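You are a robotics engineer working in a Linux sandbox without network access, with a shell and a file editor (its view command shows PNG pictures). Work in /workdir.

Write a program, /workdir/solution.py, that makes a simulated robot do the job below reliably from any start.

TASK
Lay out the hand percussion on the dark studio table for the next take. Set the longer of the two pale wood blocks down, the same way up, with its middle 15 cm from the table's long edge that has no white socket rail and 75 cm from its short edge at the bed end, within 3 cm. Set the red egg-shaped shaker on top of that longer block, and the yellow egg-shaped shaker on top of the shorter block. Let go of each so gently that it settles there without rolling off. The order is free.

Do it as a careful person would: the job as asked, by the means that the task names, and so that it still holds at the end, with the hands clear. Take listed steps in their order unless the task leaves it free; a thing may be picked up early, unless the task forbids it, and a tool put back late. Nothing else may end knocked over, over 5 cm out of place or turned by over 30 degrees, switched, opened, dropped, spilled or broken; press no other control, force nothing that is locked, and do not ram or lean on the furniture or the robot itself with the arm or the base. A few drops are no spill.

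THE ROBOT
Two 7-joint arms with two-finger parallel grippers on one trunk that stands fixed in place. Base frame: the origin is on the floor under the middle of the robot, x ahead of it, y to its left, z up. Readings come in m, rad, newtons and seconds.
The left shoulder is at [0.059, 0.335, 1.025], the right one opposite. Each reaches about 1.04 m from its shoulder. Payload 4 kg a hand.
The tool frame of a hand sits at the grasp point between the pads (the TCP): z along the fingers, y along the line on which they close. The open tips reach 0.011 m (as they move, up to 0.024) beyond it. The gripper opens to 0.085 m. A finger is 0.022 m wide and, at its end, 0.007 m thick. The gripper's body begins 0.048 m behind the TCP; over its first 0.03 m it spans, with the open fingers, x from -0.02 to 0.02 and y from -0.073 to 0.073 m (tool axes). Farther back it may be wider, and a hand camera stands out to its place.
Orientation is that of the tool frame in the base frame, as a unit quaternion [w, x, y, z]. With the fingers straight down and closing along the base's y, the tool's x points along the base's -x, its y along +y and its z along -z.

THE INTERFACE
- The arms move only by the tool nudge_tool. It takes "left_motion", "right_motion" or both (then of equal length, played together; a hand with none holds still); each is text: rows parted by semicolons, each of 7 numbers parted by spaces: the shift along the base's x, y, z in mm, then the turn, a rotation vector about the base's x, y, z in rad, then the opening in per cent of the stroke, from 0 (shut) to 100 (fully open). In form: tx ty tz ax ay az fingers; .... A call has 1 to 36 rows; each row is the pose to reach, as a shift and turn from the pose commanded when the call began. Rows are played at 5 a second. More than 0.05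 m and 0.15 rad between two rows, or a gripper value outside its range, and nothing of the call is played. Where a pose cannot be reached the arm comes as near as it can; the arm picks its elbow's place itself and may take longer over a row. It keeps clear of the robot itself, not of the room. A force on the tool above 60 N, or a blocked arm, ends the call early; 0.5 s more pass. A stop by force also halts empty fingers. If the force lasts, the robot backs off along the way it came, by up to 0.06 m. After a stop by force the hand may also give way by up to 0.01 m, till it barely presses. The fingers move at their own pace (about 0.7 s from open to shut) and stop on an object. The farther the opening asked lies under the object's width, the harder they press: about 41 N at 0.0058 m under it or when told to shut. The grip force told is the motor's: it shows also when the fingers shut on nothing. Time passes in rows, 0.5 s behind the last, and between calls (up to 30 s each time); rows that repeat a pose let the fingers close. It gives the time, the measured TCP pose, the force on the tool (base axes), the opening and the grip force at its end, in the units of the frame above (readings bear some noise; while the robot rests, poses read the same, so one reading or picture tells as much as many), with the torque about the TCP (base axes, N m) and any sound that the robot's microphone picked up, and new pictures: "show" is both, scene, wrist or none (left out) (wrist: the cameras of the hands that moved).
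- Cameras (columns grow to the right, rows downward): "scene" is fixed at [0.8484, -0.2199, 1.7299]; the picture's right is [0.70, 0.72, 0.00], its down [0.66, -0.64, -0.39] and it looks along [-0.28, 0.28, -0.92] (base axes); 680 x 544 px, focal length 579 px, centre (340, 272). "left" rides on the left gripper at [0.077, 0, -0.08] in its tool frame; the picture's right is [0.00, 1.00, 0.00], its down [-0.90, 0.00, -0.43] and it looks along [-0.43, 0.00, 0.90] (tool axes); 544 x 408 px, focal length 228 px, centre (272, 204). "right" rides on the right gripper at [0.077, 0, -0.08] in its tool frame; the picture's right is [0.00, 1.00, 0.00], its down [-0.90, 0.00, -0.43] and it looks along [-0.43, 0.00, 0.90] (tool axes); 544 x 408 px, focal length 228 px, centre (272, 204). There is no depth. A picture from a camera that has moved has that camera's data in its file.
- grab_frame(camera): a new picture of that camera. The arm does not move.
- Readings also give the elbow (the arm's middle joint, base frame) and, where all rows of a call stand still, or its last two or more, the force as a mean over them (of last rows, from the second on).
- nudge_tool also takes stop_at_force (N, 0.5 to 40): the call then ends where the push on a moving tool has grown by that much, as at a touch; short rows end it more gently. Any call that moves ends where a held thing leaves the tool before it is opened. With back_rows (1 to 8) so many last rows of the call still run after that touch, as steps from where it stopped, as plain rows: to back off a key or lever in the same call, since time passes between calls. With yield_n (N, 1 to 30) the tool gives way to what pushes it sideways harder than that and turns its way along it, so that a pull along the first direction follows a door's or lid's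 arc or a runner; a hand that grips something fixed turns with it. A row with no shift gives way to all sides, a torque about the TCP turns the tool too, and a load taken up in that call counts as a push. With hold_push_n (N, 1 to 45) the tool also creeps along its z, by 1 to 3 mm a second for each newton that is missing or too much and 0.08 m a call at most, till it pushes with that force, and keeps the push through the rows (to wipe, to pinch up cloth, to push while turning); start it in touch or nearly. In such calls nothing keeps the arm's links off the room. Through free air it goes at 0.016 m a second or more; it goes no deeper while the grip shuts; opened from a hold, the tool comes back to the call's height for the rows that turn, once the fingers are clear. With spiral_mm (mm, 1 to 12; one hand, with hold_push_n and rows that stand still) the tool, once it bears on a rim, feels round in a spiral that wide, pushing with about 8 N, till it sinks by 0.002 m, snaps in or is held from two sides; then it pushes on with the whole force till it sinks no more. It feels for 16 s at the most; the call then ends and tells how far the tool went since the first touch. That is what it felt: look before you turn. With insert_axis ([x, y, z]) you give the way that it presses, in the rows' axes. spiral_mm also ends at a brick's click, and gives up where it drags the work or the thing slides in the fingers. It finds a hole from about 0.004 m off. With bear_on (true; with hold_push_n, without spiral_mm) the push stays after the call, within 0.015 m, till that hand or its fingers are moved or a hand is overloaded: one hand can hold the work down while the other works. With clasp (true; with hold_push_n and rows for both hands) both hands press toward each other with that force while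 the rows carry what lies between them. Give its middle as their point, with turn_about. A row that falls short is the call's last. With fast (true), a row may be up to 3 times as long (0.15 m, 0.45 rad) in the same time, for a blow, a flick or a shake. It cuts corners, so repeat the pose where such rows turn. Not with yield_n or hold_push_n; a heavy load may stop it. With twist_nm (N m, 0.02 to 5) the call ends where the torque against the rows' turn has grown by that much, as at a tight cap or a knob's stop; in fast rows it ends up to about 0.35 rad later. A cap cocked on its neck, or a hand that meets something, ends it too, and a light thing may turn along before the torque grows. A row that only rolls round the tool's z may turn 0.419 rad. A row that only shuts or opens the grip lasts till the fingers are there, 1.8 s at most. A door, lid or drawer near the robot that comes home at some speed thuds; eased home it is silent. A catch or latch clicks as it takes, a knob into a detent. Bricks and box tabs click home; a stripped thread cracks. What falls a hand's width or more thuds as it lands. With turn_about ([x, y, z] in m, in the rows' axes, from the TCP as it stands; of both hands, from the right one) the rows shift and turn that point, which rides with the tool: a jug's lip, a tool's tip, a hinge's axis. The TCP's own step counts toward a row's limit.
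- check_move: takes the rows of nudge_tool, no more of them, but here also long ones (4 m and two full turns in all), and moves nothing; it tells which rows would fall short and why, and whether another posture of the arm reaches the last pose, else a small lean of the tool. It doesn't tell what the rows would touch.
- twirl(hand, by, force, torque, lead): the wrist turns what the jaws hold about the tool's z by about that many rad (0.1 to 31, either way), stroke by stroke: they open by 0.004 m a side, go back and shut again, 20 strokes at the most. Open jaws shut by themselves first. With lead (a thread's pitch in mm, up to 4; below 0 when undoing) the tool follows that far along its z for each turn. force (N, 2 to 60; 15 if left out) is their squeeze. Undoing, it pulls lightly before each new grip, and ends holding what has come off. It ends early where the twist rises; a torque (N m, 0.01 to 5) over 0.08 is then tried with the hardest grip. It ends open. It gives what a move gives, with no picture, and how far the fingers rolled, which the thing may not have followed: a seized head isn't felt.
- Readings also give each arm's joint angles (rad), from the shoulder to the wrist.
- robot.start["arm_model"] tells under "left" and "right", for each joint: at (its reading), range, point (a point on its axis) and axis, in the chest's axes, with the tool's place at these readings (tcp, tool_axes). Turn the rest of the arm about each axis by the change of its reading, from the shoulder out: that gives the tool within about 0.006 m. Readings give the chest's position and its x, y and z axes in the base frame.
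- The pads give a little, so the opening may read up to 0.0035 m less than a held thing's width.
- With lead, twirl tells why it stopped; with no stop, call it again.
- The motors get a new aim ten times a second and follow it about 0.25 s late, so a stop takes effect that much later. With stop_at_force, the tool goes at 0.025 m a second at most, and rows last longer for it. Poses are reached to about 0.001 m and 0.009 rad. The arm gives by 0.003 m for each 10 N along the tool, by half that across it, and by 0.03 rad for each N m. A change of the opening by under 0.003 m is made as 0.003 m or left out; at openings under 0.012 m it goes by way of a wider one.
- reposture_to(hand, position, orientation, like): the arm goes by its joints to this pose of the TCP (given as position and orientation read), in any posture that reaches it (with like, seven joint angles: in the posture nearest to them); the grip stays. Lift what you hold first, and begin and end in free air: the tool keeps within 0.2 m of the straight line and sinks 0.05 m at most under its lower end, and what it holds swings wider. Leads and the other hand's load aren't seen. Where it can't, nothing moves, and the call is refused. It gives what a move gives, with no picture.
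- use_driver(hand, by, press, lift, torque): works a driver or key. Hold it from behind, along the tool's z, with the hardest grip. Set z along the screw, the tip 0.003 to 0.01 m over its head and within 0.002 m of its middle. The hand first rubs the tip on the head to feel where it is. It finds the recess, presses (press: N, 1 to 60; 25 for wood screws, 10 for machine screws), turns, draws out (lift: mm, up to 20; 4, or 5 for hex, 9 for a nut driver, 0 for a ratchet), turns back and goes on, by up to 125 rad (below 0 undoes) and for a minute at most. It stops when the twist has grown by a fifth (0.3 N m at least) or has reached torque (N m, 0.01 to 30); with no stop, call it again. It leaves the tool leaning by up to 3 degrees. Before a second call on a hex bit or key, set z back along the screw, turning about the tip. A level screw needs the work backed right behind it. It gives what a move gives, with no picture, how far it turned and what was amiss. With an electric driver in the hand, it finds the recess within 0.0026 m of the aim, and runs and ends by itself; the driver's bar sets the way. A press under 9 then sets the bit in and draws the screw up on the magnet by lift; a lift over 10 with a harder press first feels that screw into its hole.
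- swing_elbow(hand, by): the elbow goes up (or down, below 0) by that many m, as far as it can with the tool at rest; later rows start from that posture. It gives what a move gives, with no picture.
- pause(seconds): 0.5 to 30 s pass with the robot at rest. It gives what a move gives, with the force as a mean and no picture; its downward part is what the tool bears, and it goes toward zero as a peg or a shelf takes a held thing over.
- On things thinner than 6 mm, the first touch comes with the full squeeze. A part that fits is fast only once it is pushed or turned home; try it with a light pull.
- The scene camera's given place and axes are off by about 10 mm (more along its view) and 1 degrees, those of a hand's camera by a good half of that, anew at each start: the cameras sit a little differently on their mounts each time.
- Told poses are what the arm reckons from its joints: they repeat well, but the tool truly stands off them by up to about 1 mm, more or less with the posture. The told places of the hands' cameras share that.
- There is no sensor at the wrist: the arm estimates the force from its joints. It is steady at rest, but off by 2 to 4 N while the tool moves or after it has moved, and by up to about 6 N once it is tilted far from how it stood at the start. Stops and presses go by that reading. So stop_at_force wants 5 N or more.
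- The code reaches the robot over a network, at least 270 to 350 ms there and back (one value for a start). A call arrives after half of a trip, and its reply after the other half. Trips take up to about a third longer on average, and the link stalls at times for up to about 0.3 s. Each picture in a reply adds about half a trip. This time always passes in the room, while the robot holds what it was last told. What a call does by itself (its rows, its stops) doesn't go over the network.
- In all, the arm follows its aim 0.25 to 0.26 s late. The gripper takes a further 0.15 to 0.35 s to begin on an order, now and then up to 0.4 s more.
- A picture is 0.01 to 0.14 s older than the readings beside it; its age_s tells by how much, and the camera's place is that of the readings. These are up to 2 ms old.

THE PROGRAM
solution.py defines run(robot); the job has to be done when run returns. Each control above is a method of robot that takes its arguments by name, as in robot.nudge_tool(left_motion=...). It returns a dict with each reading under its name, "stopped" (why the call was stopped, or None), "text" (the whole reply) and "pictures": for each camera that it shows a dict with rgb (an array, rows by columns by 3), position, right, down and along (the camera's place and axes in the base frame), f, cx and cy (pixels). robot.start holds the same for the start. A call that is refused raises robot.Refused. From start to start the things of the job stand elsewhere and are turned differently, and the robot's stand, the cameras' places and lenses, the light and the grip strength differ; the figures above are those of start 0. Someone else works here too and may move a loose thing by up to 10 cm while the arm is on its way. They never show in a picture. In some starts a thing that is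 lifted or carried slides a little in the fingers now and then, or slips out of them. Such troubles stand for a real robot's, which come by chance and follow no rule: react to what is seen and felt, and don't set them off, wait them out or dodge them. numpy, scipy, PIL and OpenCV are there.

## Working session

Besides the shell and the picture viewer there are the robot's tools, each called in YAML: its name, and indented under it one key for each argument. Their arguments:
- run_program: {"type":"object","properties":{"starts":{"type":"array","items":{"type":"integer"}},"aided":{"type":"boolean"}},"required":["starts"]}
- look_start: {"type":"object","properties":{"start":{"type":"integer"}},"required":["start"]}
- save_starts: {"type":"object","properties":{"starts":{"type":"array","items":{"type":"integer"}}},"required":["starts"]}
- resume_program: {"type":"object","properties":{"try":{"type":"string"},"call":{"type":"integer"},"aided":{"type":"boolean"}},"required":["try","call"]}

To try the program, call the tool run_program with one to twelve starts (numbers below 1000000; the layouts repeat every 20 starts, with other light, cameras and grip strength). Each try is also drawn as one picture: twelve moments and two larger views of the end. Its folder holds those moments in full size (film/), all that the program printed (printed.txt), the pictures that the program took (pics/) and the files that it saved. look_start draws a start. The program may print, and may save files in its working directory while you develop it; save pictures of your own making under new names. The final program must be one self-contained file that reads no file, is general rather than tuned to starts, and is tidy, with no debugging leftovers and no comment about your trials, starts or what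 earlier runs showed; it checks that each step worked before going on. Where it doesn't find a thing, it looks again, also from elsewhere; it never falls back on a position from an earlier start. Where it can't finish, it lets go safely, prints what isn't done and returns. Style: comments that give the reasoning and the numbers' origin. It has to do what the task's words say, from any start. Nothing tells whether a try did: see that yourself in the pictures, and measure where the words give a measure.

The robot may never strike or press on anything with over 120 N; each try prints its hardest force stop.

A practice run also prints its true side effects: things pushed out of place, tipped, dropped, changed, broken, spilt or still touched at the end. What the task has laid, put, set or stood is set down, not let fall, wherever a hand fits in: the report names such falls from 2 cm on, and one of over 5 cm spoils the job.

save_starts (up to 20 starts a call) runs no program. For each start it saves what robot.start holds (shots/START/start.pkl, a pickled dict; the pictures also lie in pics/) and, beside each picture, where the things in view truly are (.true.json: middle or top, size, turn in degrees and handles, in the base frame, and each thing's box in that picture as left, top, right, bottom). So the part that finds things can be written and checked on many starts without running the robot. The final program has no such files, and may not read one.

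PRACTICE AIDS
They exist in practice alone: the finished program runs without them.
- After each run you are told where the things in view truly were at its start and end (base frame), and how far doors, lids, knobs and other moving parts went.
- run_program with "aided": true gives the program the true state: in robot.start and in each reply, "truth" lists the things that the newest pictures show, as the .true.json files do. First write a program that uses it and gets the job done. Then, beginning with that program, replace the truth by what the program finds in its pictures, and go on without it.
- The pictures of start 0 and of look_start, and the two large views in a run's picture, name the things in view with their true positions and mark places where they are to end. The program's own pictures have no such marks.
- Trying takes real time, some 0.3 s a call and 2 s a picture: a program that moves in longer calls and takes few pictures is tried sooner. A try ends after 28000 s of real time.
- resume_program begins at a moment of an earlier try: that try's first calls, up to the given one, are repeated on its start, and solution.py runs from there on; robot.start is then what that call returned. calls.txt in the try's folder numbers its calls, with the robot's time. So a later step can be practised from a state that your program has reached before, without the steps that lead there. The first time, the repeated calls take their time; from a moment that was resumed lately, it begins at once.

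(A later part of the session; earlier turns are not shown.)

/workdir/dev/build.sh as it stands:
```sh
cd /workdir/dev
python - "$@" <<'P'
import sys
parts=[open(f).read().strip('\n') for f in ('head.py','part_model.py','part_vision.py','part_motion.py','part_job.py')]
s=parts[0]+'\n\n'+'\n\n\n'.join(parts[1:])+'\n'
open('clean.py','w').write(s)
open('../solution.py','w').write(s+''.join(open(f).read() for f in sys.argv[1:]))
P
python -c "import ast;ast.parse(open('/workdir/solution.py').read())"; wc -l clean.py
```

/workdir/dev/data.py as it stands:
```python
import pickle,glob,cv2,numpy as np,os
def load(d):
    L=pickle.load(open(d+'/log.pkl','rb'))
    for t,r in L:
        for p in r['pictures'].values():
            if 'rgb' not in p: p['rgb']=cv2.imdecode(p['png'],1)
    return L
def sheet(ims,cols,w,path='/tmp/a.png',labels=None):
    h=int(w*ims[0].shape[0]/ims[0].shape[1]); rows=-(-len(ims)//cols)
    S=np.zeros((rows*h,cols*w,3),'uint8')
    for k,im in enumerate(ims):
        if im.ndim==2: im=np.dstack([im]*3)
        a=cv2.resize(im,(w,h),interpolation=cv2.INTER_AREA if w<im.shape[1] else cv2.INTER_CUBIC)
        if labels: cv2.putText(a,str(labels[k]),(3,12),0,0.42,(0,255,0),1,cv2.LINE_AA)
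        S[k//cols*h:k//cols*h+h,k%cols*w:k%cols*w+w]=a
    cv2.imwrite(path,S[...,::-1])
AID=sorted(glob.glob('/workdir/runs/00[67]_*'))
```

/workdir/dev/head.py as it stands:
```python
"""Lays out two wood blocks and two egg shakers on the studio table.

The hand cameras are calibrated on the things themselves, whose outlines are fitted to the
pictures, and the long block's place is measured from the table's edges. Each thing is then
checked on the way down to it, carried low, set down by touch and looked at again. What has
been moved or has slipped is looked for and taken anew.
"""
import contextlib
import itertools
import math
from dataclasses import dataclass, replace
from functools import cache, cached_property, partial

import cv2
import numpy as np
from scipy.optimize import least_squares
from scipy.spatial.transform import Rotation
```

run_program:
  starts: [400,401,402,403,404,405,406,407,408,409,410,411]

```text
start 400: the program ran to its end; ended at 217 s after 89 calls; force stops 0; side effects: none; picture: runs/019_start400/film.png
truly, at the start (base frame, m): wood block middle [0.697, -0.288, 0.746], turned 20.0 degrees; studio table front top [0.73, 0.01, 0.725], turned 0.0 degrees; egg shaker middle [0.692, -0.166, 0.752], turned -46.0 degrees; egg shaker middle [0.853, 0.191, 0.752], turned 40.0 degrees; wood block middle [0.73, 0.411, 0.746], turned 25.0 degrees; egg shaker middle [0.67, 0.13, 0.752], turned 0.0 degrees
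truly, at the end (base frame, m): wood block middle [0.752, 0.02, 0.746], turned 20.0 degrees; studio table front top [0.73, 0.01, 0.725], turned 0.0 degrees; egg shaker middle [0.751, 0.02, 0.795], turned -35.0 degrees; egg shaker middle [0.731, 0.412, 0.795], turned 43.0 degrees; wood block middle [0.73, 0.411, 0.746], turned 25.0 degrees; egg shaker middle [0.67, 0.13, 0.752], turned 0.0 degrees; rechargeable battery middle [0.897, -0.429, 0.735], turned -90.0 degrees; cassette middle [0.915, 0.39, 0.731], turned -86.0 degrees; rechargeable battery middle [0.925, -0.429, 0.735], turned -90.0 degrees; purple instrument cable plug middle [0.941, -0.335, 0.731], turned -91.0 degrees; drum machine step eight button middle [0.923, 0.512, 0.768], slid to -0.0 (shut 0.0, open 0.003); red patch cable plug middle [0.929, 0.236, 0.729], turned -91.0 degrees; purple instrument cable plug middle [0.941, -0.265, 0.731], turned 91.0 degrees; parts tray middle [0.925, -0.46, 0.734], turned -90.0 degrees; drum machine step seven button middle [0.923, 0.54, 0.768], slid to -0.0 (shut 0.0, open 0.003); nine volt battery middle [0.925, -0.495, 0.737], turned 0.0 degrees
truly, parts that move: drum machine step eight button slides from 0 (shut) to 3 (open) mm: -0 at the start, -0 to -0 on the way, -0 at the end; drum machine step seven button slides from 0 (shut) to 3 (open) mm: -0 at the start, -0 to -0 on the way, -0 at the end; drum machine step six button slides from 0 (shut) to 3 (open) mm: -0 at the start, -0 to -0 on the way, -0 at the end; drum machine fill button slides from 0 (shut) to 3 (open) mm: -0 at the start, -0 to -0 on the way, -0 at the end; drum machine step five button slides from 0 (shut) to 3 (open) mm: -0 at the start, -0 to -0 on the way, -0 at the end; practice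 pad power button slides from 0 (shut) to 3 (open) mm: -0 at the start, -0 to -0 on the way, -0 at the end; drum machine step one button slides from 0 (shut) to 3 (open) mm: -0 at the start, -0 to -0 on the way, -0 at the end; drum machine step two button slides from 0 (shut) to 3 (open) mm: -0 at the start, -0 to -0 on the way, -0 at the end
the long block is not in the fingers
done: the yellow egg is on the short block
done: the long block is at its place
done: the red egg is on the long block

start 401: the program ran to its end; ended at 203 s after 75 calls; force stops 0; side effects: none; picture: runs/019_start401/film.png
truly, at the start (base frame, m): wood block middle [0.748, -0.313, 0.746], turned 20.0 degrees; studio table front top [0.73, 0.06, 0.725], turned 0.0 degrees; egg shaker middle [0.831, -0.146, 0.752], turned 135.0 degrees; egg shaker middle [0.836, 0.33, 0.752], turned 179.0 degrees; wood block middle [0.699, 0.371, 0.746], turned 124.0 degrees; egg shaker middle [0.67, 0.18, 0.752], turned 0.0 degrees
truly, at the end (base frame, m): wood block middle [0.749, 0.071, 0.746], turned 20.0 degrees; studio table front top [0.73, 0.06, 0.725], turned 0.0 degrees; egg shaker middle [0.751, 0.072, 0.795], turned 165.0 degrees; egg shaker middle [0.7, 0.373, 0.795], turned 169.0 degrees; wood block middle [0.699, 0.371, 0.746], turned 124.0 degrees; egg shaker middle [0.67, 0.18, 0.752], turned 0.0 degrees; rechargeable battery middle [0.897, -0.379, 0.735], turned -90.0 degrees; rechargeable battery middle [0.925, -0.379, 0.735], turned -90.0 degrees; red patch cable plug middle [0.929, 0.286, 0.729], turned -91.0 degrees; cassette middle [0.915, 0.44, 0.731], turned -86.0 degrees; parts tray middle [0.925, -0.41, 0.734], turned -90.0 degrees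; nine volt battery middle [0.925, -0.445, 0.737], turned 0.0 degrees; purple instrument cable plug middle [0.941, -0.285, 0.731], turned -91.0 degrees; red patch cable plug middle [0.929, 0.234, 0.729], turned 90.0 degrees; alkaline battery middle [0.953, -0.379, 0.735], turned -90.0 degrees; purple instrument cable plug middle [0.941, -0.215, 0.731], turned 91.0 degrees
truly, parts that move: drum machine step eight button slides from 0 (shut) to 3 (open) mm: -0 at the start, -0 to -0 on the way, -0 at the end; drum machine step seven button slides from 0 (shut) to 3 (open) mm: -0 at the start, -0 to -0 on the way, -0 at the end; drum machine step three button slides from 0 (shut) to 3 (open) mm: -0 at the start, -0 to -0 on the way, -0 at the end; drum machine step four button slides from 0 (shut) to 3 (open) mm: -0 at the start, -0 to -0 on the way, -0 at the end; drum machine step two button slides from 0 (shut) to 3 (open) mm: -0 at the start, -0 to -0 on the way, -0 at the end; drum machine step five button slides from 0 (shut) to 3 (open) mm: -0 at the start, -0 to -0 on the way, -0 at the end; drum machine step one button slides from 0 (shut) to 3 (open) mm: -0 at the start, -0 to -0 on the way, -0 at the end; practice pad power button slides from 0 (shut) to 3 (open) mm: -0 at the start, -0 to -0 on the way, -0 at the end
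done: the yellow egg is on the short block
done: the long block is at its place
done: the red egg is on the long block

start 402: the program ran to its end; ended at 187 s after 74 calls; force stops 0; side effects: none; picture: runs/019_start402/film.png
truly, at the start (base frame, m): wood block middle [0.737, -0.196, 0.746], turned 20.0 degrees; studio table front top [0.73, 0.06, 0.725], turned 0.0 degrees; egg shaker middle [0.805, -0.093, 0.752], turned 138.0 degrees; egg shaker middle [0.806, 0.243, 0.752], turned -58.0 degrees; wood block middle [0.653, 0.376, 0.746], turned -96.0 degrees; egg shaker middle [0.67, 0.18, 0.752], turned 0.0 degrees
truly, at the end (base frame, m): wood block middle [0.75, 0.068, 0.746], turned 20.0 degrees; studio table front top [0.73, 0.06, 0.725], turned 0.0 degrees; egg shaker middle [0.75, 0.07, 0.795], turned 157.0 degrees; egg shaker middle [0.653, 0.375, 0.795], turned -79.0 degrees; wood block middle [0.653, 0.376, 0.746], turned -96.0 degrees; egg shaker middle [0.67, 0.18, 0.752], turned 0.0 degrees; rechargeable battery middle [0.897, -0.379, 0.735], turned -90.0 degrees; rechargeable battery middle [0.925, -0.379, 0.735], turned -90.0 degrees; red patch cable plug middle [0.929, 0.286, 0.729], turned -91.0 degrees; cassette middle [0.915, 0.44, 0.731], turned -86.0 degrees; parts tray middle [0.925, -0.41, 0.734], turned -90.0 degrees; nine volt battery middle [0.925, -0.445, 0.737], turned 0.0 degrees; purple instrument cable plug middle [0.941, -0.285, 0.731], turned -91.0 degrees; red patch cable plug middle [0.929, 0.234, 0.729], turned 90.0 degrees; alkaline battery middle [0.953, -0.379, 0.735], turned -90.0 degrees; purple instrument cable plug middle [0.941, -0.215, 0.731], turned 91.0 degrees
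truly, parts that move: drum machine step three button slides from 0 (shut) to 3 (open) mm: -0 at the start, -0 to -0 on the way, -0 at the end; drum machine step four button slides from 0 (shut) to 3 (open) mm: -0 at the start, -0 to -0 on the way, -0 at the end; drum machine step two button slides from 0 (shut) to 3 (open) mm: -0 at the start, -0 to -0 on the way, -0 at the end; drum machine step five button slides from 0 (shut) to 3 (open) mm: -0 at the start, -0 to -0 on the way, -0 at the end; drum machine step one button slides from 0 (shut) to 3 (open) mm: -0 at the start, -0 to -0 on the way, -0 at the end; practice pad power button slides from 0 (shut) to 3 (open) mm: -0 at the start, -0 to -0 on the way, -0 at the end; drum machine step six button slides from 0 (shut) to 3 (open) mm: -0 at the start, -0 to -0 on the way, -0 at the end; drum machine step seven button slides from 0 (shut) to 3 (open) mm: -0 at the start, -0 to -0 on the way, -0 at the end
done: the yellow egg is on the short block
done: the long block is at its place
done: the red egg is on the long block

start 403: the program ran to its end; ended at 188 s after 75 calls; force stops 0; side effects: none; picture: runs/019_start403/film.png
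truly, at the start (base frame, m): wood block middle [0.762, -0.239, 0.746], turned 20.0 degrees; studio table front top [0.78, 0.01, 0.725], turned 0.0 degrees; egg shaker middle [0.705, -0.129, 0.752], turned 160.0 degrees; egg shaker middle [0.888, 0.145, 0.752], turned -84.0 degrees; wood block middle [0.862, 0.385, 0.746], turned -110.0 degrees; egg shaker middle [0.72, 0.13, 0.752], turned 0.0 degrees
truly, at the end (base frame, m): wood block middle [0.8, 0.018, 0.746], turned 20.0 degrees; studio table front top [0.78, 0.01, 0.725], turned 0.0 degrees; egg shaker middle [0.799, 0.018, 0.795], turned -180.0 degrees; egg shaker middle [0.862, 0.386, 0.795], turned -84.0 degrees; wood block middle [0.862, 0.385, 0.746], turned -110.0 degrees; egg shaker middle [0.72, 0.13, 0.752], turned 0.0 degrees; rechargeable battery middle [0.947, -0.429, 0.735], turned -90.0 degrees; cassette middle [0.965, 0.39, 0.731], turned -86.0 degrees; rechargeable battery middle [0.975, -0.429, 0.735], turned -90.0 degrees; purple instrument cable plug middle [0.991, -0.335, 0.731], turned -91.0 degrees; drum machine step eight button middle [0.973, 0.512, 0.768], slid to -0.0 (shut 0.0, open 0.003)
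truly, parts that move: drum machine step eight button slides from 0 (shut) to 3 (open) mm: -0 at the start, -0 to -0 on the way, -0 at the end; drum machine step seven button slides from 0 (shut) to 3 (open) mm: -0 at the start, -0 to -0 on the way, -0 at the end; drum machine step six button slides from 0 (shut) to 3 (open) mm: -0 at the start, -0 to -0 on the way, -0 at the end; drum machine fill button slides from 0 (shut) to 3 (open) mm: -0 at the start, -0 to -0 on the way, -0 at the end; drum machine step five button slides from 0 (shut) to 3 (open) mm: -0 at the start, -0 to -0 on the way, -0 at the end; practice pad power button slides from 0 (shut) to 3 (open) mm: -0 at the start, -0 to -0 on the way, -0 at the end; drum machine step one button slides from 0 (shut) to 3 (open) mm: -0 at the start, -0 to -0 on the way, -0 at the end; drum machine step two button slides from 0 (shut) to 3 (open) mm: -0 at the start, -0 to -0 on the way, -0 at the end
done: the yellow egg is on the short block
done: the long block is at its place
done: the red egg is on the long block

start 404: the program ran to its end; ended at 198 s after 77 calls; force stops 0; side effects: none; picture: runs/019_start404/film.png
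truly, at the start (base frame, m): wood block middle [0.629, -0.284, 0.746], turned 20.0 degrees; studio table front top [0.68, 0.06, 0.725], turned 0.0 degrees; egg shaker middle [0.68, -0.134, 0.752], turned -138.0 degrees; egg shaker middle [0.782, 0.227, 0.752], turned 176.0 degrees; wood block middle [0.729, 0.338, 0.746], turned -82.0 degrees; egg shaker middle [0.62, 0.18, 0.752], turned 0.0 degrees; rechargeable battery middle [0.847, -0.379, 0.735], turned -90.0 degrees; yellow patch cable plug middle [0.879, 0.177, 0.729], turned 91.0 degrees
truly, at the end (base frame, m): wood block middle [0.702, 0.067, 0.746], turned 20.0 degrees; studio table front top [0.68, 0.06, 0.725], turned 0.0 degrees; egg shaker middle [0.702, 0.066, 0.795], turned -121.0 degrees; egg shaker middle [0.729, 0.338, 0.795], turned 173.0 degrees; wood block middle [0.729, 0.338, 0.746], turned -82.0 degrees; egg shaker middle [0.62, 0.18, 0.752], turned 0.0 degrees; rechargeable battery middle [0.847, -0.379, 0.735], turned -90.0 degrees; rechargeable battery middle [0.875, -0.379, 0.735], turned -90.0 degrees; red patch cable plug middle [0.879, 0.286, 0.729], turned -91.0 degrees; cassette middle [0.865, 0.44, 0.731], turned -86.0 degrees; parts tray middle [0.875, -0.41, 0.734], turned -90.0 degrees; nine volt battery middle [0.875, -0.445, 0.737], turned 0.0 degrees; purple instrument cable plug middle [0.891, -0.285, 0.731], turned -91.0 degrees; red patch cable plug middle [0.879, 0.234, 0.729], turned 90.0 degrees; alkaline battery middle [0.903, -0.379, 0.735], turned -90.0 degrees; purple instrument cable plug middle [0.891, -0.215, 0.731], turned 91.0 degrees
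truly, parts that move: drum machine step eight button slides from 0 (shut) to 3 (open) mm: -0 at the start, -0 to -0 on the way, -0 at the end; drum machine step seven button slides from 0 (shut) to 3 (open) mm: -0 at the start, -0 to -0 on the way, -0 at the end; drum machine step six button slides from 0 (shut) to 3 (open) mm: -0 at the start, -0 to -0 on the way, -0 at the end; drum machine fill button slides from 0 (shut) to 3 (open) mm: -0 at the start, -0 to -0 on the way, -0 at the end; drum machine play button slides from 0 (shut) to 3 (open) mm: -0 at the start, -0 to -0 on the way, -0 at the end; drum machine step three button slides from 0 (shut) to 3 (open) mm: -0 at the start, -0 to -0 on the way, -0 at the end; drum machine step four button slides from 0 (shut) to 3 (open) mm: -0 at the start, -0 to -0 on the way, -0 at the end; drum machine step two button slides from 0 (shut) to 3 (open) mm: -0 at the start, -0 to -0 on the way, -0 at the end
done: the yellow egg is on the short block
done: the long block is at its place
done: the red egg is on the long block

start 405: the program ran to its end; ended at 276 s after 102 calls; force stops 0; side effects: none; picture: runs/019_start405/film.png
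truly, at the start (base frame, m): wood block middle [0.761, -0.389, 0.746], turned 20.0 degrees; studio table front top [0.78, 0.01, 0.725], turned 0.0 degrees; egg shaker middle [0.898, -0.141, 0.752], turned -70.0 degrees; egg shaker middle [0.671, 0.222, 0.752], turned 47.0 degrees; wood block middle [0.836, 0.224, 0.746], turned 70.0 degrees; egg shaker middle [0.72, 0.13, 0.752], turned 0.0 degrees
truly, at the end (base frame, m): wood block middle [0.8, 0.02, 0.746], turned 20.0 degrees; studio table front top [0.78, 0.01, 0.725], turned 0.0 degrees; egg shaker middle [0.8, 0.021, 0.795], turned -56.0 degrees; egg shaker middle [0.99, 0.064, 0.743], turned 30.0 degrees; wood block middle [0.836, 0.224, 0.746], turned 70.0 degrees; egg shaker middle [0.72, 0.13, 0.752], turned 0.0 degrees; rechargeable battery middle [0.947, -0.429, 0.735], turned -90.0 degrees; cassette middle [0.965, 0.39, 0.731], turned -86.0 degrees; rechargeable battery middle [0.975, -0.429, 0.735], turned -90.0 degrees
truly, parts that move: practice pad power button slides from 0 (shut) to 3 (open) mm: -0 at the start, -0 to -0 on the way, -0 at the end; battery tester test button slides from 0 (shut) to 3 (open) mm: -0 at the start, -0 to -0 on the way, -0 at the end; drum machine step one button slides from 0 (shut) to 3 (open) mm: -0 at the start, -0 to -0 on the way, -0 at the end; drum machine step two button slides from 0 (shut) to 3 (open) mm: -0 at the start, -0 to -0 on the way, -0 at the end; drum machine step three button slides from 0 (shut) to 3 (open) mm: -0 at the start, -0 to -0 on the way, -0 at the end; drum machine step four button slides from 0 (shut) to 3 (open) mm: -0 at the start, -0 to -0 on the way, -0 at the end; drum machine step five button slides from 0 (shut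) to 3 (open) mm: -0 at the start, -0 to -0 on the way, -0 at the end; drum machine step six button slides from 0 (shut) to 3 (open) mm: -0 at the start, -0 to -0 on the way, -0 at the end
there is no room or reach to move the yellow egg
there is no room or reach to move the yellow egg
there is no room or reach to move the yellow egg
there is no room or reach to move the yellow egg
there is no room or reach to move the yellow egg
there is no room or reach to move the yellow egg
there is no room or reach to move the yellow egg
there is no room or reach to move the yellow egg
there is no room or reach to move the yellow egg
NOT DONE: the yellow egg is not on the short block
done: the long block is at its place
done: the red egg is on the long block

start 406: the program ran to its end; ended at 191 s after 75 calls; force stops 0; side effects: none; picture: runs/019_start406/film.png
truly, at the start (base frame, m): wood block middle [0.696, -0.202, 0.746], turned 20.0 degrees; studio table front top [0.73, 0.06, 0.725], turned 0.0 degrees; egg shaker middle [0.814, -0.07, 0.752], turned 104.0 degrees; egg shaker middle [0.79, 0.281, 0.752], turned -79.0 degrees; wood block middle [0.643, 0.395, 0.746], turned 76.0 degrees; egg shaker middle [0.67, 0.18, 0.752], turned 0.0 degrees
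truly, at the end (base frame, m): wood block middle [0.751, 0.071, 0.746], turned 20.0 degrees; studio table front top [0.73, 0.06, 0.725], turned 0.0 degrees; egg shaker middle [0.752, 0.072, 0.795], turned 129.0 degrees; egg shaker middle [0.642, 0.395, 0.795], turned -78.0 degrees; wood block middle [0.643, 0.395, 0.746], turned 76.0 degrees; egg shaker middle [0.67, 0.18, 0.752], turned 0.0 degrees; rechargeable battery middle [0.897, -0.379, 0.735], turned -90.0 degrees; rechargeable battery middle [0.925, -0.379, 0.735], turned -90.0 degrees; red patch cable plug middle [0.929, 0.286, 0.729], turned -91.0 degrees; cassette middle [0.915, 0.44, 0.731], turned -86.0 degrees; parts tray middle [0.925, -0.41, 0.734], turned -90.0 degrees; nine volt battery middle [0.925, -0.445, 0.737], turned 0.0 degrees; purple instrument cable plug middle [0.941, -0.285, 0.731], turned -91.0 degrees; red patch cable plug middle [0.929, 0.234, 0.729], turned 90.0 degrees; alkaline battery middle [0.953, -0.379, 0.735], turned -90.0 degrees; purple instrument cable plug middle [0.941, -0.215, 0.731], turned 91.0 degrees
truly, parts that move: drum machine step eight button slides from 0 (shut) to 3 (open) mm: -0 at the start, -0 to -0 on the way, -0 at the end; drum machine step three button slides from 0 (shut) to 3 (open) mm: -0 at the start, -0 to -0 on the way, -0 at the end; drum machine step four button slides from 0 (shut) to 3 (open) mm: -0 at the start, -0 to -0 on the way, -0 at the end; drum machine step two button slides from 0 (shut) to 3 (open) mm: -0 at the start, -0 to -0 on the way, -0 at the end; drum machine step five button slides from 0 (shut) to 3 (open) mm: -0 at the start, -0 to -0 on the way, -0 at the end; drum machine step one button slides from 0 (shut) to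 3 (open) mm: -0 at the start, -0 to -0 on the way, -0 at the end; practice pad power button slides from 0 (shut) to 3 (open) mm: -0 at the start, -0 to -0 on the way, -0 at the end; drum machine step six button slides from 0 (shut) to 3 (open) mm: -0 at the start, -0 to -0 on the way, -0 at the end
done: the yellow egg is on the short block
done: the long block is at its place
done: the red egg is on the long block

start 407: the program ran to its end; ended at 212 s after 82 calls; force stops 0; side effects: none; picture: runs/019_start407/film.png
truly, at the start (base frame, m): wood block middle [0.717, -0.397, 0.746], turned 20.0 degrees; studio table front top [0.78, 0.01, 0.725], turned 0.0 degrees; egg shaker middle [0.743, -0.277, 0.752], turned 136.0 degrees; egg shaker middle [0.805, 0.202, 0.752], turned -179.0 degrees; wood block middle [0.715, 0.28, 0.746], turned 108.0 degrees; egg shaker middle [0.72, 0.13, 0.752], turned 0.0 degrees
truly, at the end (base frame, m): wood block middle [0.802, 0.02, 0.746], turned 19.0 degrees; studio table front top [0.78, 0.01, 0.725], turned 0.0 degrees; egg shaker middle [0.803, 0.02, 0.795], turned 157.0 degrees; egg shaker middle [0.715, 0.28, 0.795], turned -178.0 degrees; wood block middle [0.715, 0.28, 0.746], turned 107.0 degrees; egg shaker middle [0.72, 0.13, 0.752], turned 0.0 degrees; rechargeable battery middle [0.947, -0.429, 0.735], turned -90.0 degrees; cassette middle [0.965, 0.39, 0.731], turned -86.0 degrees; rechargeable battery middle [0.975, -0.429, 0.735], turned -90.0 degrees; purple instrument cable plug middle [0.991, -0.335, 0.731], turned -91.0 degrees
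truly, parts that move: practice pad power button slides from 0 (shut) to 3 (open) mm: -0 at the start, -0 to -0 on the way, -0 at the end; drum machine step one button slides from 0 (shut) to 3 (open) mm: -0 at the start, -0 to -0 on the way, -0 at the end; drum machine step two button slides from 0 (shut) to 3 (open) mm: -0 at the start, -0 to -0 on the way, -0 at the end; drum machine step three button slides from 0 (shut) to 3 (open) mm: -0 at the start, -0 to -0 on the way, -0 at the end; drum machine step four button slides from 0 (shut) to 3 (open) mm: -0 at the start, -0 to -0 on the way, -0 at the end; drum machine step five button slides from 0 (shut) to 3 (open) mm: -0 at the start, -0 to -0 on the way, -0 at the end; drum machine step six button slides from 0 (shut) to 3 (open) mm: -0 at the start, -0 to -0 on the way, -0 at the end; drum machine step seven button slides from 0 (shut) to 3 (open) mm: -0 at the start, -0 to -0 on the way, -0 at the end
the long block has moved
the long block has moved
done: the yellow egg is on the short block
done: the long block is at its place
done: the red egg is on the long block

start 408: the program ran to its end; ended at 191 s after 76 calls; force stops 0; side effects: none; picture: runs/019_start408/film.png
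truly, at the start (base frame, m): wood block middle [0.722, -0.392, 0.746], turned 20.0 degrees; studio table front top [0.73, 0.01, 0.725], turned 0.0 degrees; egg shaker middle [0.744, -0.195, 0.752], turned 116.0 degrees; egg shaker middle [0.828, 0.21, 0.752], turned -107.0 degrees; wood block middle [0.696, 0.295, 0.746], turned 75.0 degrees; egg shaker middle [0.67, 0.13, 0.752], turned 0.0 degrees; rechargeable battery middle [0.897, -0.429, 0.735], turned -90.0 degrees
truly, at the end (base frame, m): wood block middle [0.751, 0.02, 0.746], turned 20.0 degrees; studio table front top [0.73, 0.01, 0.725], turned 0.0 degrees; egg shaker middle [0.751, 0.021, 0.795], turned 126.0 degrees; egg shaker middle [0.696, 0.296, 0.795], turned -117.0 degrees; wood block middle [0.696, 0.295, 0.746], turned 75.0 degrees; egg shaker middle [0.67, 0.13, 0.752], turned 0.0 degrees; rechargeable battery middle [0.897, -0.429, 0.735], turned -90.0 degrees; cassette middle [0.915, 0.39, 0.731], turned -86.0 degrees; rechargeable battery middle [0.925, -0.429, 0.735], turned -90.0 degrees; purple instrument cable plug middle [0.941, -0.335, 0.731], turned -91.0 degrees; drum machine step eight button middle [0.923, 0.512, 0.768], slid to -0.0 (shut 0.0, open 0.003); purple instrument cable plug middle [0.941, -0.265, 0.731], turned 91.0 degrees; red patch cable plug middle [0.929, 0.236, 0.729], turned -91.0 degrees; parts tray middle [0.925, -0.46, 0.734], turned -90.0 degrees; nine volt battery middle [0.925, -0.495, 0.737], turned 0.0 degrees; alkaline battery middle [0.953, -0.429, 0.735], turned -90.0 degrees
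truly, parts that move: drum machine step eight button slides from 0 (shut) to 3 (open) mm: -0 at the start, -0 to -0 on the way, -0 at the end; drum machine step seven button slides from 0 (shut) to 3 (open) mm: -0 at the start, -0 to -0 on the way, -0 at the end; drum machine step six button slides from 0 (shut) to 3 (open) mm: -0 at the start, -0 to -0 on the way, -0 at the end; drum machine fill button slides from 0 (shut) to 3 (open) mm: -0 at the start, -0 to -0 on the way, -0 at the end; drum machine clear button slides from 0 (shut) to 3 (open) mm: -0 at the start, -0 to -0 on the way, -0 at the end; practice pad power button slides from 0 (shut) to 3 (open) mm: -0 at the start, -0 to -0 on the way, -0 at the end; drum machine step one button slides from 0 (shut) to 3 (open) mm: -0 at the start, -0 to -0 on the way, -0 at the end; drum machine step two button slides from 0 (shut) to 3 (open) mm: -0 at the start, -0 to -0 on the way, -0 at the end
the table's near edge is not to be seen
done: the yellow egg is on the short block
done: the long block is at its place
done: the red egg is on the long block

start 409: the program ran to its end; ended at 185 s after 74 calls; force stops 0; side effects: none; picture: runs/019_start409/film.png
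truly, at the start (base frame, m): wood block middle [0.701, -0.285, 0.746], turned 20.0 degrees; studio table front top [0.73, 0.01, 0.725], turned 0.0 degrees; egg shaker middle [0.815, -0.169, 0.752], turned 49.0 degrees; egg shaker middle [0.804, 0.407, 0.752], turned 16.0 degrees; wood block middle [0.685, 0.384, 0.746], turned -40.0 degrees; egg shaker middle [0.67, 0.13, 0.752], turned 0.0 degrees; red patch cable plug middle [0.929, 0.236, 0.729], turned -91.0 degrees; red patch cable plug middle [0.929, 0.184, 0.729], turned 90.0 degrees; cassette middle [0.915, 0.39, 0.731], turned -86.0 degrees
truly, at the end (base frame, m): wood block middle [0.752, 0.018, 0.746], turned 20.0 degrees; studio table front top [0.73, 0.01, 0.725], turned 0.0 degrees; egg shaker middle [0.751, 0.021, 0.795], turned 51.0 degrees; egg shaker middle [0.685, 0.385, 0.795], turned 26.0 degrees; wood block middle [0.685, 0.384, 0.746], turned -40.0 degrees; egg shaker middle [0.67, 0.13, 0.752], turned 0.0 degrees; rechargeable battery middle [0.897, -0.429, 0.735], turned -90.0 degrees; cassette middle [0.915, 0.39, 0.731], turned -86.0 degrees; rechargeable battery middle [0.925, -0.429, 0.735], turned -90.0 degrees; purple instrument cable plug middle [0.941, -0.335, 0.731], turned -91.0 degrees; drum machine step eight button middle [0.923, 0.512, 0.768], slid to -0.0 (shut 0.0, open 0.003); red patch cable plug middle [0.929, 0.236, 0.729], turned -91.0 degrees; purple instrument cable plug middle [0.941, -0.265, 0.731], turned 91.0 degrees; parts tray middle [0.925, -0.46, 0.734], turned -90.0 degrees; drum machine step seven button middle [0.923, 0.54, 0.768], slid to -0.0 (shut 0.0, open 0.003); nine volt battery middle [0.925, -0.495, 0.737], turned 0.0 degrees
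truly, parts that move: drum machine step eight button slides from 0 (shut) to 3 (open) mm: -0 at the start, -0 to -0 on the way, -0 at the end; drum machine step seven button slides from 0 (shut) to 3 (open) mm: -0 at the start, -0 to -0 on the way, -0 at the end; drum machine step six button slides from 0 (shut) to 3 (open) mm: -0 at the start, -0 to -0 on the way, -0 at the end; practice pad power button slides from 0 (shut) to 3 (open) mm: -0 at the start, -0 to -0 on the way, -0 at the end; drum machine step one button slides from 0 (shut) to 3 (open) mm: -0 at the start, -0 to -0 on the way, -0 at the end; drum machine step two button slides from 0 (shut) to 3 (open) mm: -0 at the start, -0 to -0 on the way, -0 at the end; drum machine step three button slides from 0 (shut) to 3 (open) mm: -0 at the start, -0 to -0 on the way, -0 at the end; drum machine step four button slides from 0 (shut) to 3 (open) mm: -0 at the start, -0 to -0 on the way, -0 at the end
done: the yellow egg is on the short block
done: the long block is at its place
done: the red egg is on the long block

start 410: the program ran to its end; ended at 160 s after 61 calls; force stops 0; side effects: none; picture: runs/019_start410/film.png
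truly, at the start (base frame, m): wood block middle [0.838, -0.22, 0.746], turned 20.0 degrees; studio table front top [0.78, -0.04, 0.725], turned 0.0 degrees; egg shaker middle [0.672, -0.208, 0.752], turned -28.0 degrees; egg shaker middle [0.825, 0.156, 0.752], turned 109.0 degrees; wood block middle [0.829, 0.484, 0.746], turned 91.0 degrees; egg shaker middle [0.72, 0.08, 0.752], turned 0.0 degrees
truly, at the end (base frame, m): wood block middle [0.801, -0.028, 0.746], turned 20.0 degrees; studio table front top [0.78, -0.04, 0.725], turned 0.0 degrees; egg shaker middle [0.801, -0.027, 0.795], turned 2.0 degrees; egg shaker middle [0.829, 0.485, 0.795], turned 108.0 degrees; wood block middle [0.829, 0.484, 0.746], turned 91.0 degrees; egg shaker middle [0.72, 0.08, 0.752], turned 0.0 degrees; cassette middle [0.965, 0.34, 0.731], turned -86.0 degrees; drum machine step eight button middle [0.973, 0.462, 0.768], slid to -0.0 (shut 0.0, open 0.003); rechargeable battery middle [0.947, -0.479, 0.735], turned -90.0 degrees; drum machine step seven button middle [0.973, 0.49, 0.768], slid to -0.0 (shut 0.0, open 0.003); purple instrument cable plug middle [0.991, -0.315, 0.731], turned 91.0 degrees
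truly, parts that move: drum machine step eight button slides from 0 (shut) to 3 (open) mm: -0 at the start, -0 to -0 on the way, -0 at the end; drum machine step seven button slides from 0 (shut) to 3 (open) mm: -0 at the start, -0 to -0 on the way, -0 at the end; drum machine step six button slides from 0 (shut) to 3 (open) mm: -0 at the start, -0 to -0 on the way, -0 at the end; drum machine step five button slides from 0 (shut) to 3 (open) mm: -0 at the start, -0 to -0 on the way, -0 at the end; drum machine fill button slides from 0 (shut) to 3 (open) mm: -0 at the start, -0 to -0 on the way, -0 at the end; drum machine step four button slides from 0 (shut) to 3 (open) mm: -0 at the start, -0 to -0 on the way, -0 at the end; practice pad power button slides from 0 (shut) to 3 (open) mm: -0 at the start, -0 to -0 on the way, -0 at the end; drum machine step one button slides from 0 (shut) to 3 (open) mm: -0 at the start, -0 to -0 on the way, -0 at the end
done: the yellow egg is on the short block
done: the long block is at its place
done: the red egg is on the long block

start 411: the program ran to its end; ended at 758 s after 272 calls; force stops 0; side effects: egg shaker  on the floor; picture: runs/019_start411/film.png
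truly, at the start (base frame, m): wood block middle [0.757, -0.275, 0.746], turned 20.0 degrees; studio table front top [0.73, 0.01, 0.725], turned 0.0 degrees; egg shaker middle [0.724, -0.164, 0.752], turned 45.0 degrees; egg shaker middle [0.742, 0.218, 0.752], turned -116.0 degrees; wood block middle [0.784, 0.392, 0.746], turned -88.0 degrees; egg shaker middle [0.67, 0.13, 0.752], turned 0.0 degrees
truly, at the end (base frame, m): wood block middle [0.748, 0.017, 0.746], turned 14.0 degrees; studio table front top [0.73, 0.01, 0.725], turned 0.0 degrees; egg shaker middle [0.748, 0.018, 0.795], turned 45.0 degrees; wood block middle [0.784, 0.392, 0.746], turned -88.0 degrees; egg shaker middle [0.67, 0.13, 0.752], turned 0.0 degrees; rechargeable battery middle [0.897, -0.429, 0.735], turned -90.0 degrees; cassette middle [0.915, 0.39, 0.731], turned -86.0 degrees; rechargeable battery middle [0.925, -0.429, 0.735], turned -90.0 degrees; purple instrument cable plug middle [0.941, -0.335, 0.731], turned -91.0 degrees; drum machine step eight button middle [0.923, 0.512, 0.768], slid to -0.0 (shut 0.0, open 0.003); red patch cable plug middle [0.929, 0.236, 0.729], turned -91.0 degrees; purple instrument cable plug middle [0.941, -0.265, 0.731], turned 91.0 degrees; parts tray middle [0.925, -0.46, 0.734], turned -90.0 degrees; drum machine step seven button middle [0.923, 0.54, 0.768], slid to -0.0 (shut 0.0, open 0.003); nine volt battery middle [0.925, -0.495, 0.737], turned 0.0 degrees; green patch cable plug middle [0.929, -0.187, 0.729], turned -91.0 degrees
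truly, parts that move: drum machine step eight button slides from 0 (shut) to 3 (open) mm: -0 at the start, -0 to -0 on the way, -0 at the end; drum machine step seven button slides from 0 (shut) to 3 (open) mm: -0 at the start, -0 to -0 on the way, -0 at the end; drum machine step six button slides from 0 (shut) to 3 (open) mm: -0 at the start, -0 to -0 on the way, -0 at the end; practice pad power button slides from 0 (shut) to 3 (open) mm: -0 at the start, -0 to -0 on the way, -0 at the end; drum machine step one button slides from 0 (shut) to 3 (open) mm: -0 at the start, -0 to -0 on the way, -0 at the end; drum machine step two button slides from 0 (shut) to 3 (open) mm: -0 at the start, -0 to -0 on the way, -0 at the end; drum machine step three button slides from 0 (shut) to 3 (open) mm: -0 at the start, -0 to -0 on the way, -0 at the end; drum machine step four button slides from 0 (shut) to 3 (open) mm: -0 at the start, -0 to -0 on the way, -0 at the end
the yellow egg is nowhere to be seen
the yellow egg is nowhere to be seen
the yellow egg is nowhere to be seen
the yellow egg is nowhere to be seen
the yellow egg is nowhere to be seen
the yellow egg is nowhere to be seen
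the yellow egg is nowhere to be seen
the yellow egg is nowhere to be seen
the yellow egg is nowhere to be seen
the yellow egg is nowhere to be seen
the long block is not in the fingers
the long block is not in the fingers
the yellow egg is nowhere to be seen
NOT DONE: the yellow egg is not on the short block
done: the long block is at its place
done: the red egg is on the long block
```

```bash
cd /workdir; md5sum solution.py; ls runs/019_start405 runs/019_start405/film; head -40 runs/019_start405/calls.txt | cut -c1-260; ls runs/019_start405/pics | head -40
```

```text
8fb5ca882027b64dfec2e82c07784f18  solution.py
runs/019_start405:
calls.txt
film
film.png
pics
printed.txt
solution.py

runs/019_start405/film:
00_0s.png
01_20s.png
02_39s.png
03_56s.png
04_74s.png
05_92s.png
06_112s.png
07_140s.png
08_168s.png
09_200s.png
10_237s.png
11_276s.png
1 6.1 s nudge_tool
2 12.8 s nudge_tool
3 15.7 s nudge_tool
4 19.6 s nudge_tool
5 22.3 s nudge_tool
6 26.8 s nudge_tool
7 29.1 s reposture_to
8 32.7 s reposture_to
9 35.8 s nudge_tool
10 39.1 s nudge_tool
11 41.4 s nudge_tool
12 42.7 s nudge_tool
13 44.3 s nudge_tool
14 48.0 s nudge_tool
15 50.7 s nudge_tool
16 52.3 s nudge_tool
17 54.0 s nudge_tool
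18 56.0 s nudge_tool
19 58.0 s nudge_tool
20 59.2 s nudge_tool
21 62.4 s nudge_tool
22 64.6 s nudge_tool
23 66.6 s nudge_tool
24 68.3 s nudge_tool
25 70.8 s nudge_tool
26 74.5 s nudge_tool
27 77.5 s nudge_tool
28 79.6 s nudge_tool
29 83.2 s nudge_tool
30 85.4 s nudge_tool
31 87.7 s nudge_tool
32 92.1 s nudge_tool
33 95.2 s nudge_tool
34 97.6 s nudge_tool
35 102.0 s nudge_tool
36 105.0 s nudge_tool
37 107.3 s nudge_tool
38 111.8 s nudge_tool
39 114.8 s nudge_tool
40 116.9 s nudge_tool
000_left.json
000_left.png
000_right.json
000_right.png
000_scene.json
000_scene.png
001_left.json
001_left.png
001_right.json
001_right.png
003_left.json
003_left.png
003_right.json
003_right.png
005_left.json
005_left.png
005_right.json
005_right.png
006_left.json
006_left.png
006_right.json
006_right.png
008_left.json
008_left.png
008_right.json
008_right.png
014_left.json
014_left.png
014_right.json
014_right.png
017_left.json
017_left.png
019_left.json
019_left.png
021_left.json
021_left.png
026_left.json
026_left.png
034_left.json
034_left.png
```

```bash
cd /workdir; head -34 runs/019_start411/calls.txt | cut -c1-260; ls runs/019_start411/pics | head -30; cat dev/tail_dev.py; cat dev/replay.py
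```

```text
1 6.1 s nudge_tool
2 13.2 s nudge_tool
3 16.1 s nudge_tool
4 20.1 s nudge_tool
5 23.1 s nudge_tool
6 28.3 s nudge_tool
7 31.6 s reposture_to
8 35.4 s reposture_to
9 39.2 s nudge_tool
10 42.6 s nudge_tool
11 45.0 s nudge_tool
12 46.3 s nudge_tool
13 48.0 s nudge_tool
14 51.9 s nudge_tool
15 53.7 s nudge_tool
16 55.6 s nudge_tool
17 57.4 s nudge_tool
18 60.1 s nudge_tool
19 62.1 s nudge_tool
20 63.3 s nudge_tool
21 67.1 s nudge_tool
22 70.5 s nudge_tool
23 72.6 s nudge_tool
24 74.2 s nudge_tool
25 76.8 s nudge_tool
26 81.0 s nudge_tool
27 84.0 s nudge_tool
28 87.1 s nudge_tool
29 89.4 s nudge_tool
30 91.4 s nudge_tool
31 94.8 s nudge_tool
32 97.1 s nudge_tool
33 99.4 s nudge_tool
34 103.1 s nudge_tool
000_left.json
000_left.png
000_right.json
000_right.png
000_scene.json
000_scene.png
001_left.json
001_left.png
001_right.json
001_right.png
003_left.json
003_left.png
003_right.json
003_right.png
005_left.json
005_left.png
005_right.json
005_right.png
006_left.json
006_left.png
006_right.json
006_right.png
008_left.json
008_left.png
008_right.json
008_right.png
014_left.json
014_left.png
014_right.json
014_right.png


# ======== development recorder
import pickle, time, traceback
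class Rec:
    def __init__(s, robot):
        s.r = robot; s.start = robot.start; s.Refused = robot.Refused; s.log = [('start', {}, dict(robot.start))]
    def nudge_tool(s, **k): return s.note(k, s.r.nudge_tool(**k))
    def reposture_to(s, **k): return s.note(k, s.r.reposture_to(**k))
    def pause(s, **k): return s.note(k, s.r.pause(**k))
    def note(s, k, rep):
        st = [f.name for f in traceback.extract_stack() if f.name not in ('nudge_tool', 'note', 'call', 'reposture_to', '_run_code', '_run_module_as_main', 'play', 'attempt', 'run', '_run', 'work', '<module>', '<genexpr>', 'look', 'move')]
        s.log.append(('/'.join(st[-4:]), k, dict(rep)))
        if rep['stopped'] and 'touch_down' not in st: print('   STOP', rep['t'], st[-3:], rep['stopped'])
        return rep
_run = run
def run(robot):
    rec = Rec(robot); t0 = time.process_time()
    try: _run(rec)
    finally:
        print('t', rec.log[-1][2]['t'], 'calls', len(rec.log), 'cpu %.0f' % (time.process_time() - t0))
        out = []
        for tag, k, r in rec.log:
            r = dict(r); r['pictures'] = {c: {**{a: b for a, b in p.items() if a != 'rgb'}, 'png': cv2.imencode('.png', p['rgb'])[1]} for c, p in (r.get('pictures') or {}).items()}
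            out.append((tag, k, r))
        pickle.dump(out, open('log.pkl', 'wb'))
import sys,pickle,glob,importlib
import clean as C
from clean import *
from data import sheet
np.set_printoptions(precision=1,suppress=True,linewidth=220)
def load(d):
    L=pickle.load(open(d+'/log.pkl','rb'))
    for t,k,r in L:
        for p in r['pictures'].values(): p['rgb']=cv2.imdecode(p['png'],1)
    return L
class End(BaseException): pass
class Bot:
    class Refused(Exception): pass
    def __init__(s,L): s.L=L; s.i=0; s.start=L[0][2]
    def nudge_tool(s,**k):
        s.i+=1
        if s.i>=len(s.L): raise End
        return s.L[s.i][2]
    reposture_to=pause=nudge_tool
def true_things(r): return [t for t in r.get('truth',[]) if t['name'] in('egg shaker','wood block')]
def err(r,th):
    T=[t for t in true_things(r) if (t['name']=='egg shaker')==th.is_egg]
    if not T: return None
    t=min(T,key=lambda t:math.dist(t['centre'],th.centre)); return (th.centre-t['centre'])*1000
def replay(d,verbose=True):
    L=load(d); bot=Bot(L); job=Job(bot); obs=job.observe; rec=[]
    def observe(view,held=None):
        seen=obs(view,held); tag,k,r=L[bot.i]
        rec.append((tag,view,seen,dict(job.things),r))
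        if verbose: print(bot.i,r['t'],tag[-28:],view.shot.side[0],*['%s q%.2f%s'%(n[:3]+('*' if job.things[n].lean else ''),s.quality,err(r,job.things[n])) for n,s in seen.items()])
        return seen
    job.observe=observe
    try: job.work()
    except End: print('log ends')
    return job,rec,L
def calls(d,a=0,b=999):
    for i,(tag,k,r) in enumerate(pickle.load(open(d+'/log.pkl','rb'))):
        if a<=i<=b and k:
            for h in SIDES:
                if h+'_motion' in k:
                    w,x,y,z=r[h+'_orientation']; A=Rotation.from_quat([x,y,z,w]).as_matrix()
                    print(i,r['t'],tag[-30:],h[0],'rows',k[h+'_motion'].count(';')+1,r[h+'_position'],'%.1f %.1f'%(math.degrees(math.atan2(A[0,1],-A[1,1])),math.degrees(math.atan2(A[2,0],-A[2,2]))),'F',r[h+'_ft_force'],r[h+'_opening'],r[h+'_grasp_force'],(r['stopped'] or '')[:60])
if __name__=='__main__':
    d=glob.glob('/workdir/runs/'+sys.argv[2])[0]
    if sys.argv[1]=='r': job,rec,L=replay(d); print(job.level,1000*job.goal)
    else: calls(d,*map(int,sys.argv[3:]))
```

View /workdir/runs/019_start405/film.png

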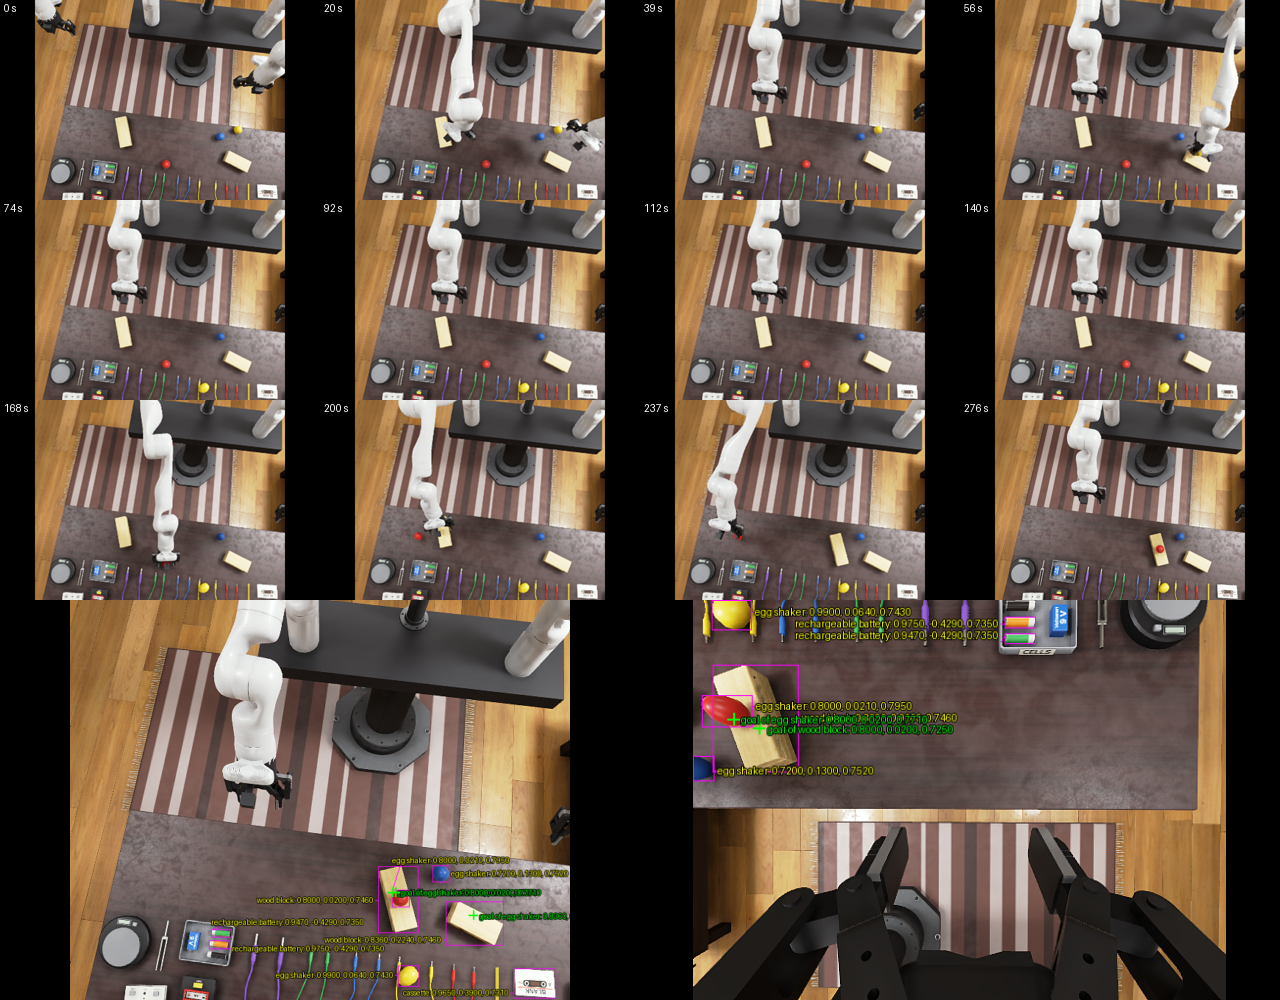

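```bash
cd /workdir/dev; cp ../solution.py v019.py; bash build.sh tail_dev.py; python - <<'P'
import cv2,glob,numpy as np
for s in (405,411):
    fs=sorted(glob.glob(f'/workdir/runs/019_start{s}/pics/*_left.png'))[7:13]
    print(fs)
    ims=[cv2.putText(cv2.imread(f),f[-12:],(5,20),0,0.7,(0,255,0),2) for f in fs]
    cv2.imwrite(f'/tmp/s{s}.png',np.vstack([np.hstack(ims[:3]),np.hstack(ims[3:])]))
P
```

```text
1302 clean.py
['/workdir/runs/019_start405/pics/017_left.png', '/workdir/runs/019_start405/pics/019_left.png', '/workdir/runs/019_start405/pics/021_left.png', '/workdir/runs/019_start405/pics/026_left.png', '/workdir/runs/019_start405/pics/034_left.png', '/workdir/runs/019_start405/pics/036_left.png']
['/workdir/runs/019_start411/pics/017_left.png', '/workdir/runs/019_start411/pics/019_left.png', '/workdir/runs/019_start411/pics/021_left.png', '/workdir/runs/019_start411/pics/026_left.png', '/workdir/runs/019_start411/pics/035_left.png', '/workdir/runs/019_start411/pics/036_left.png']
```

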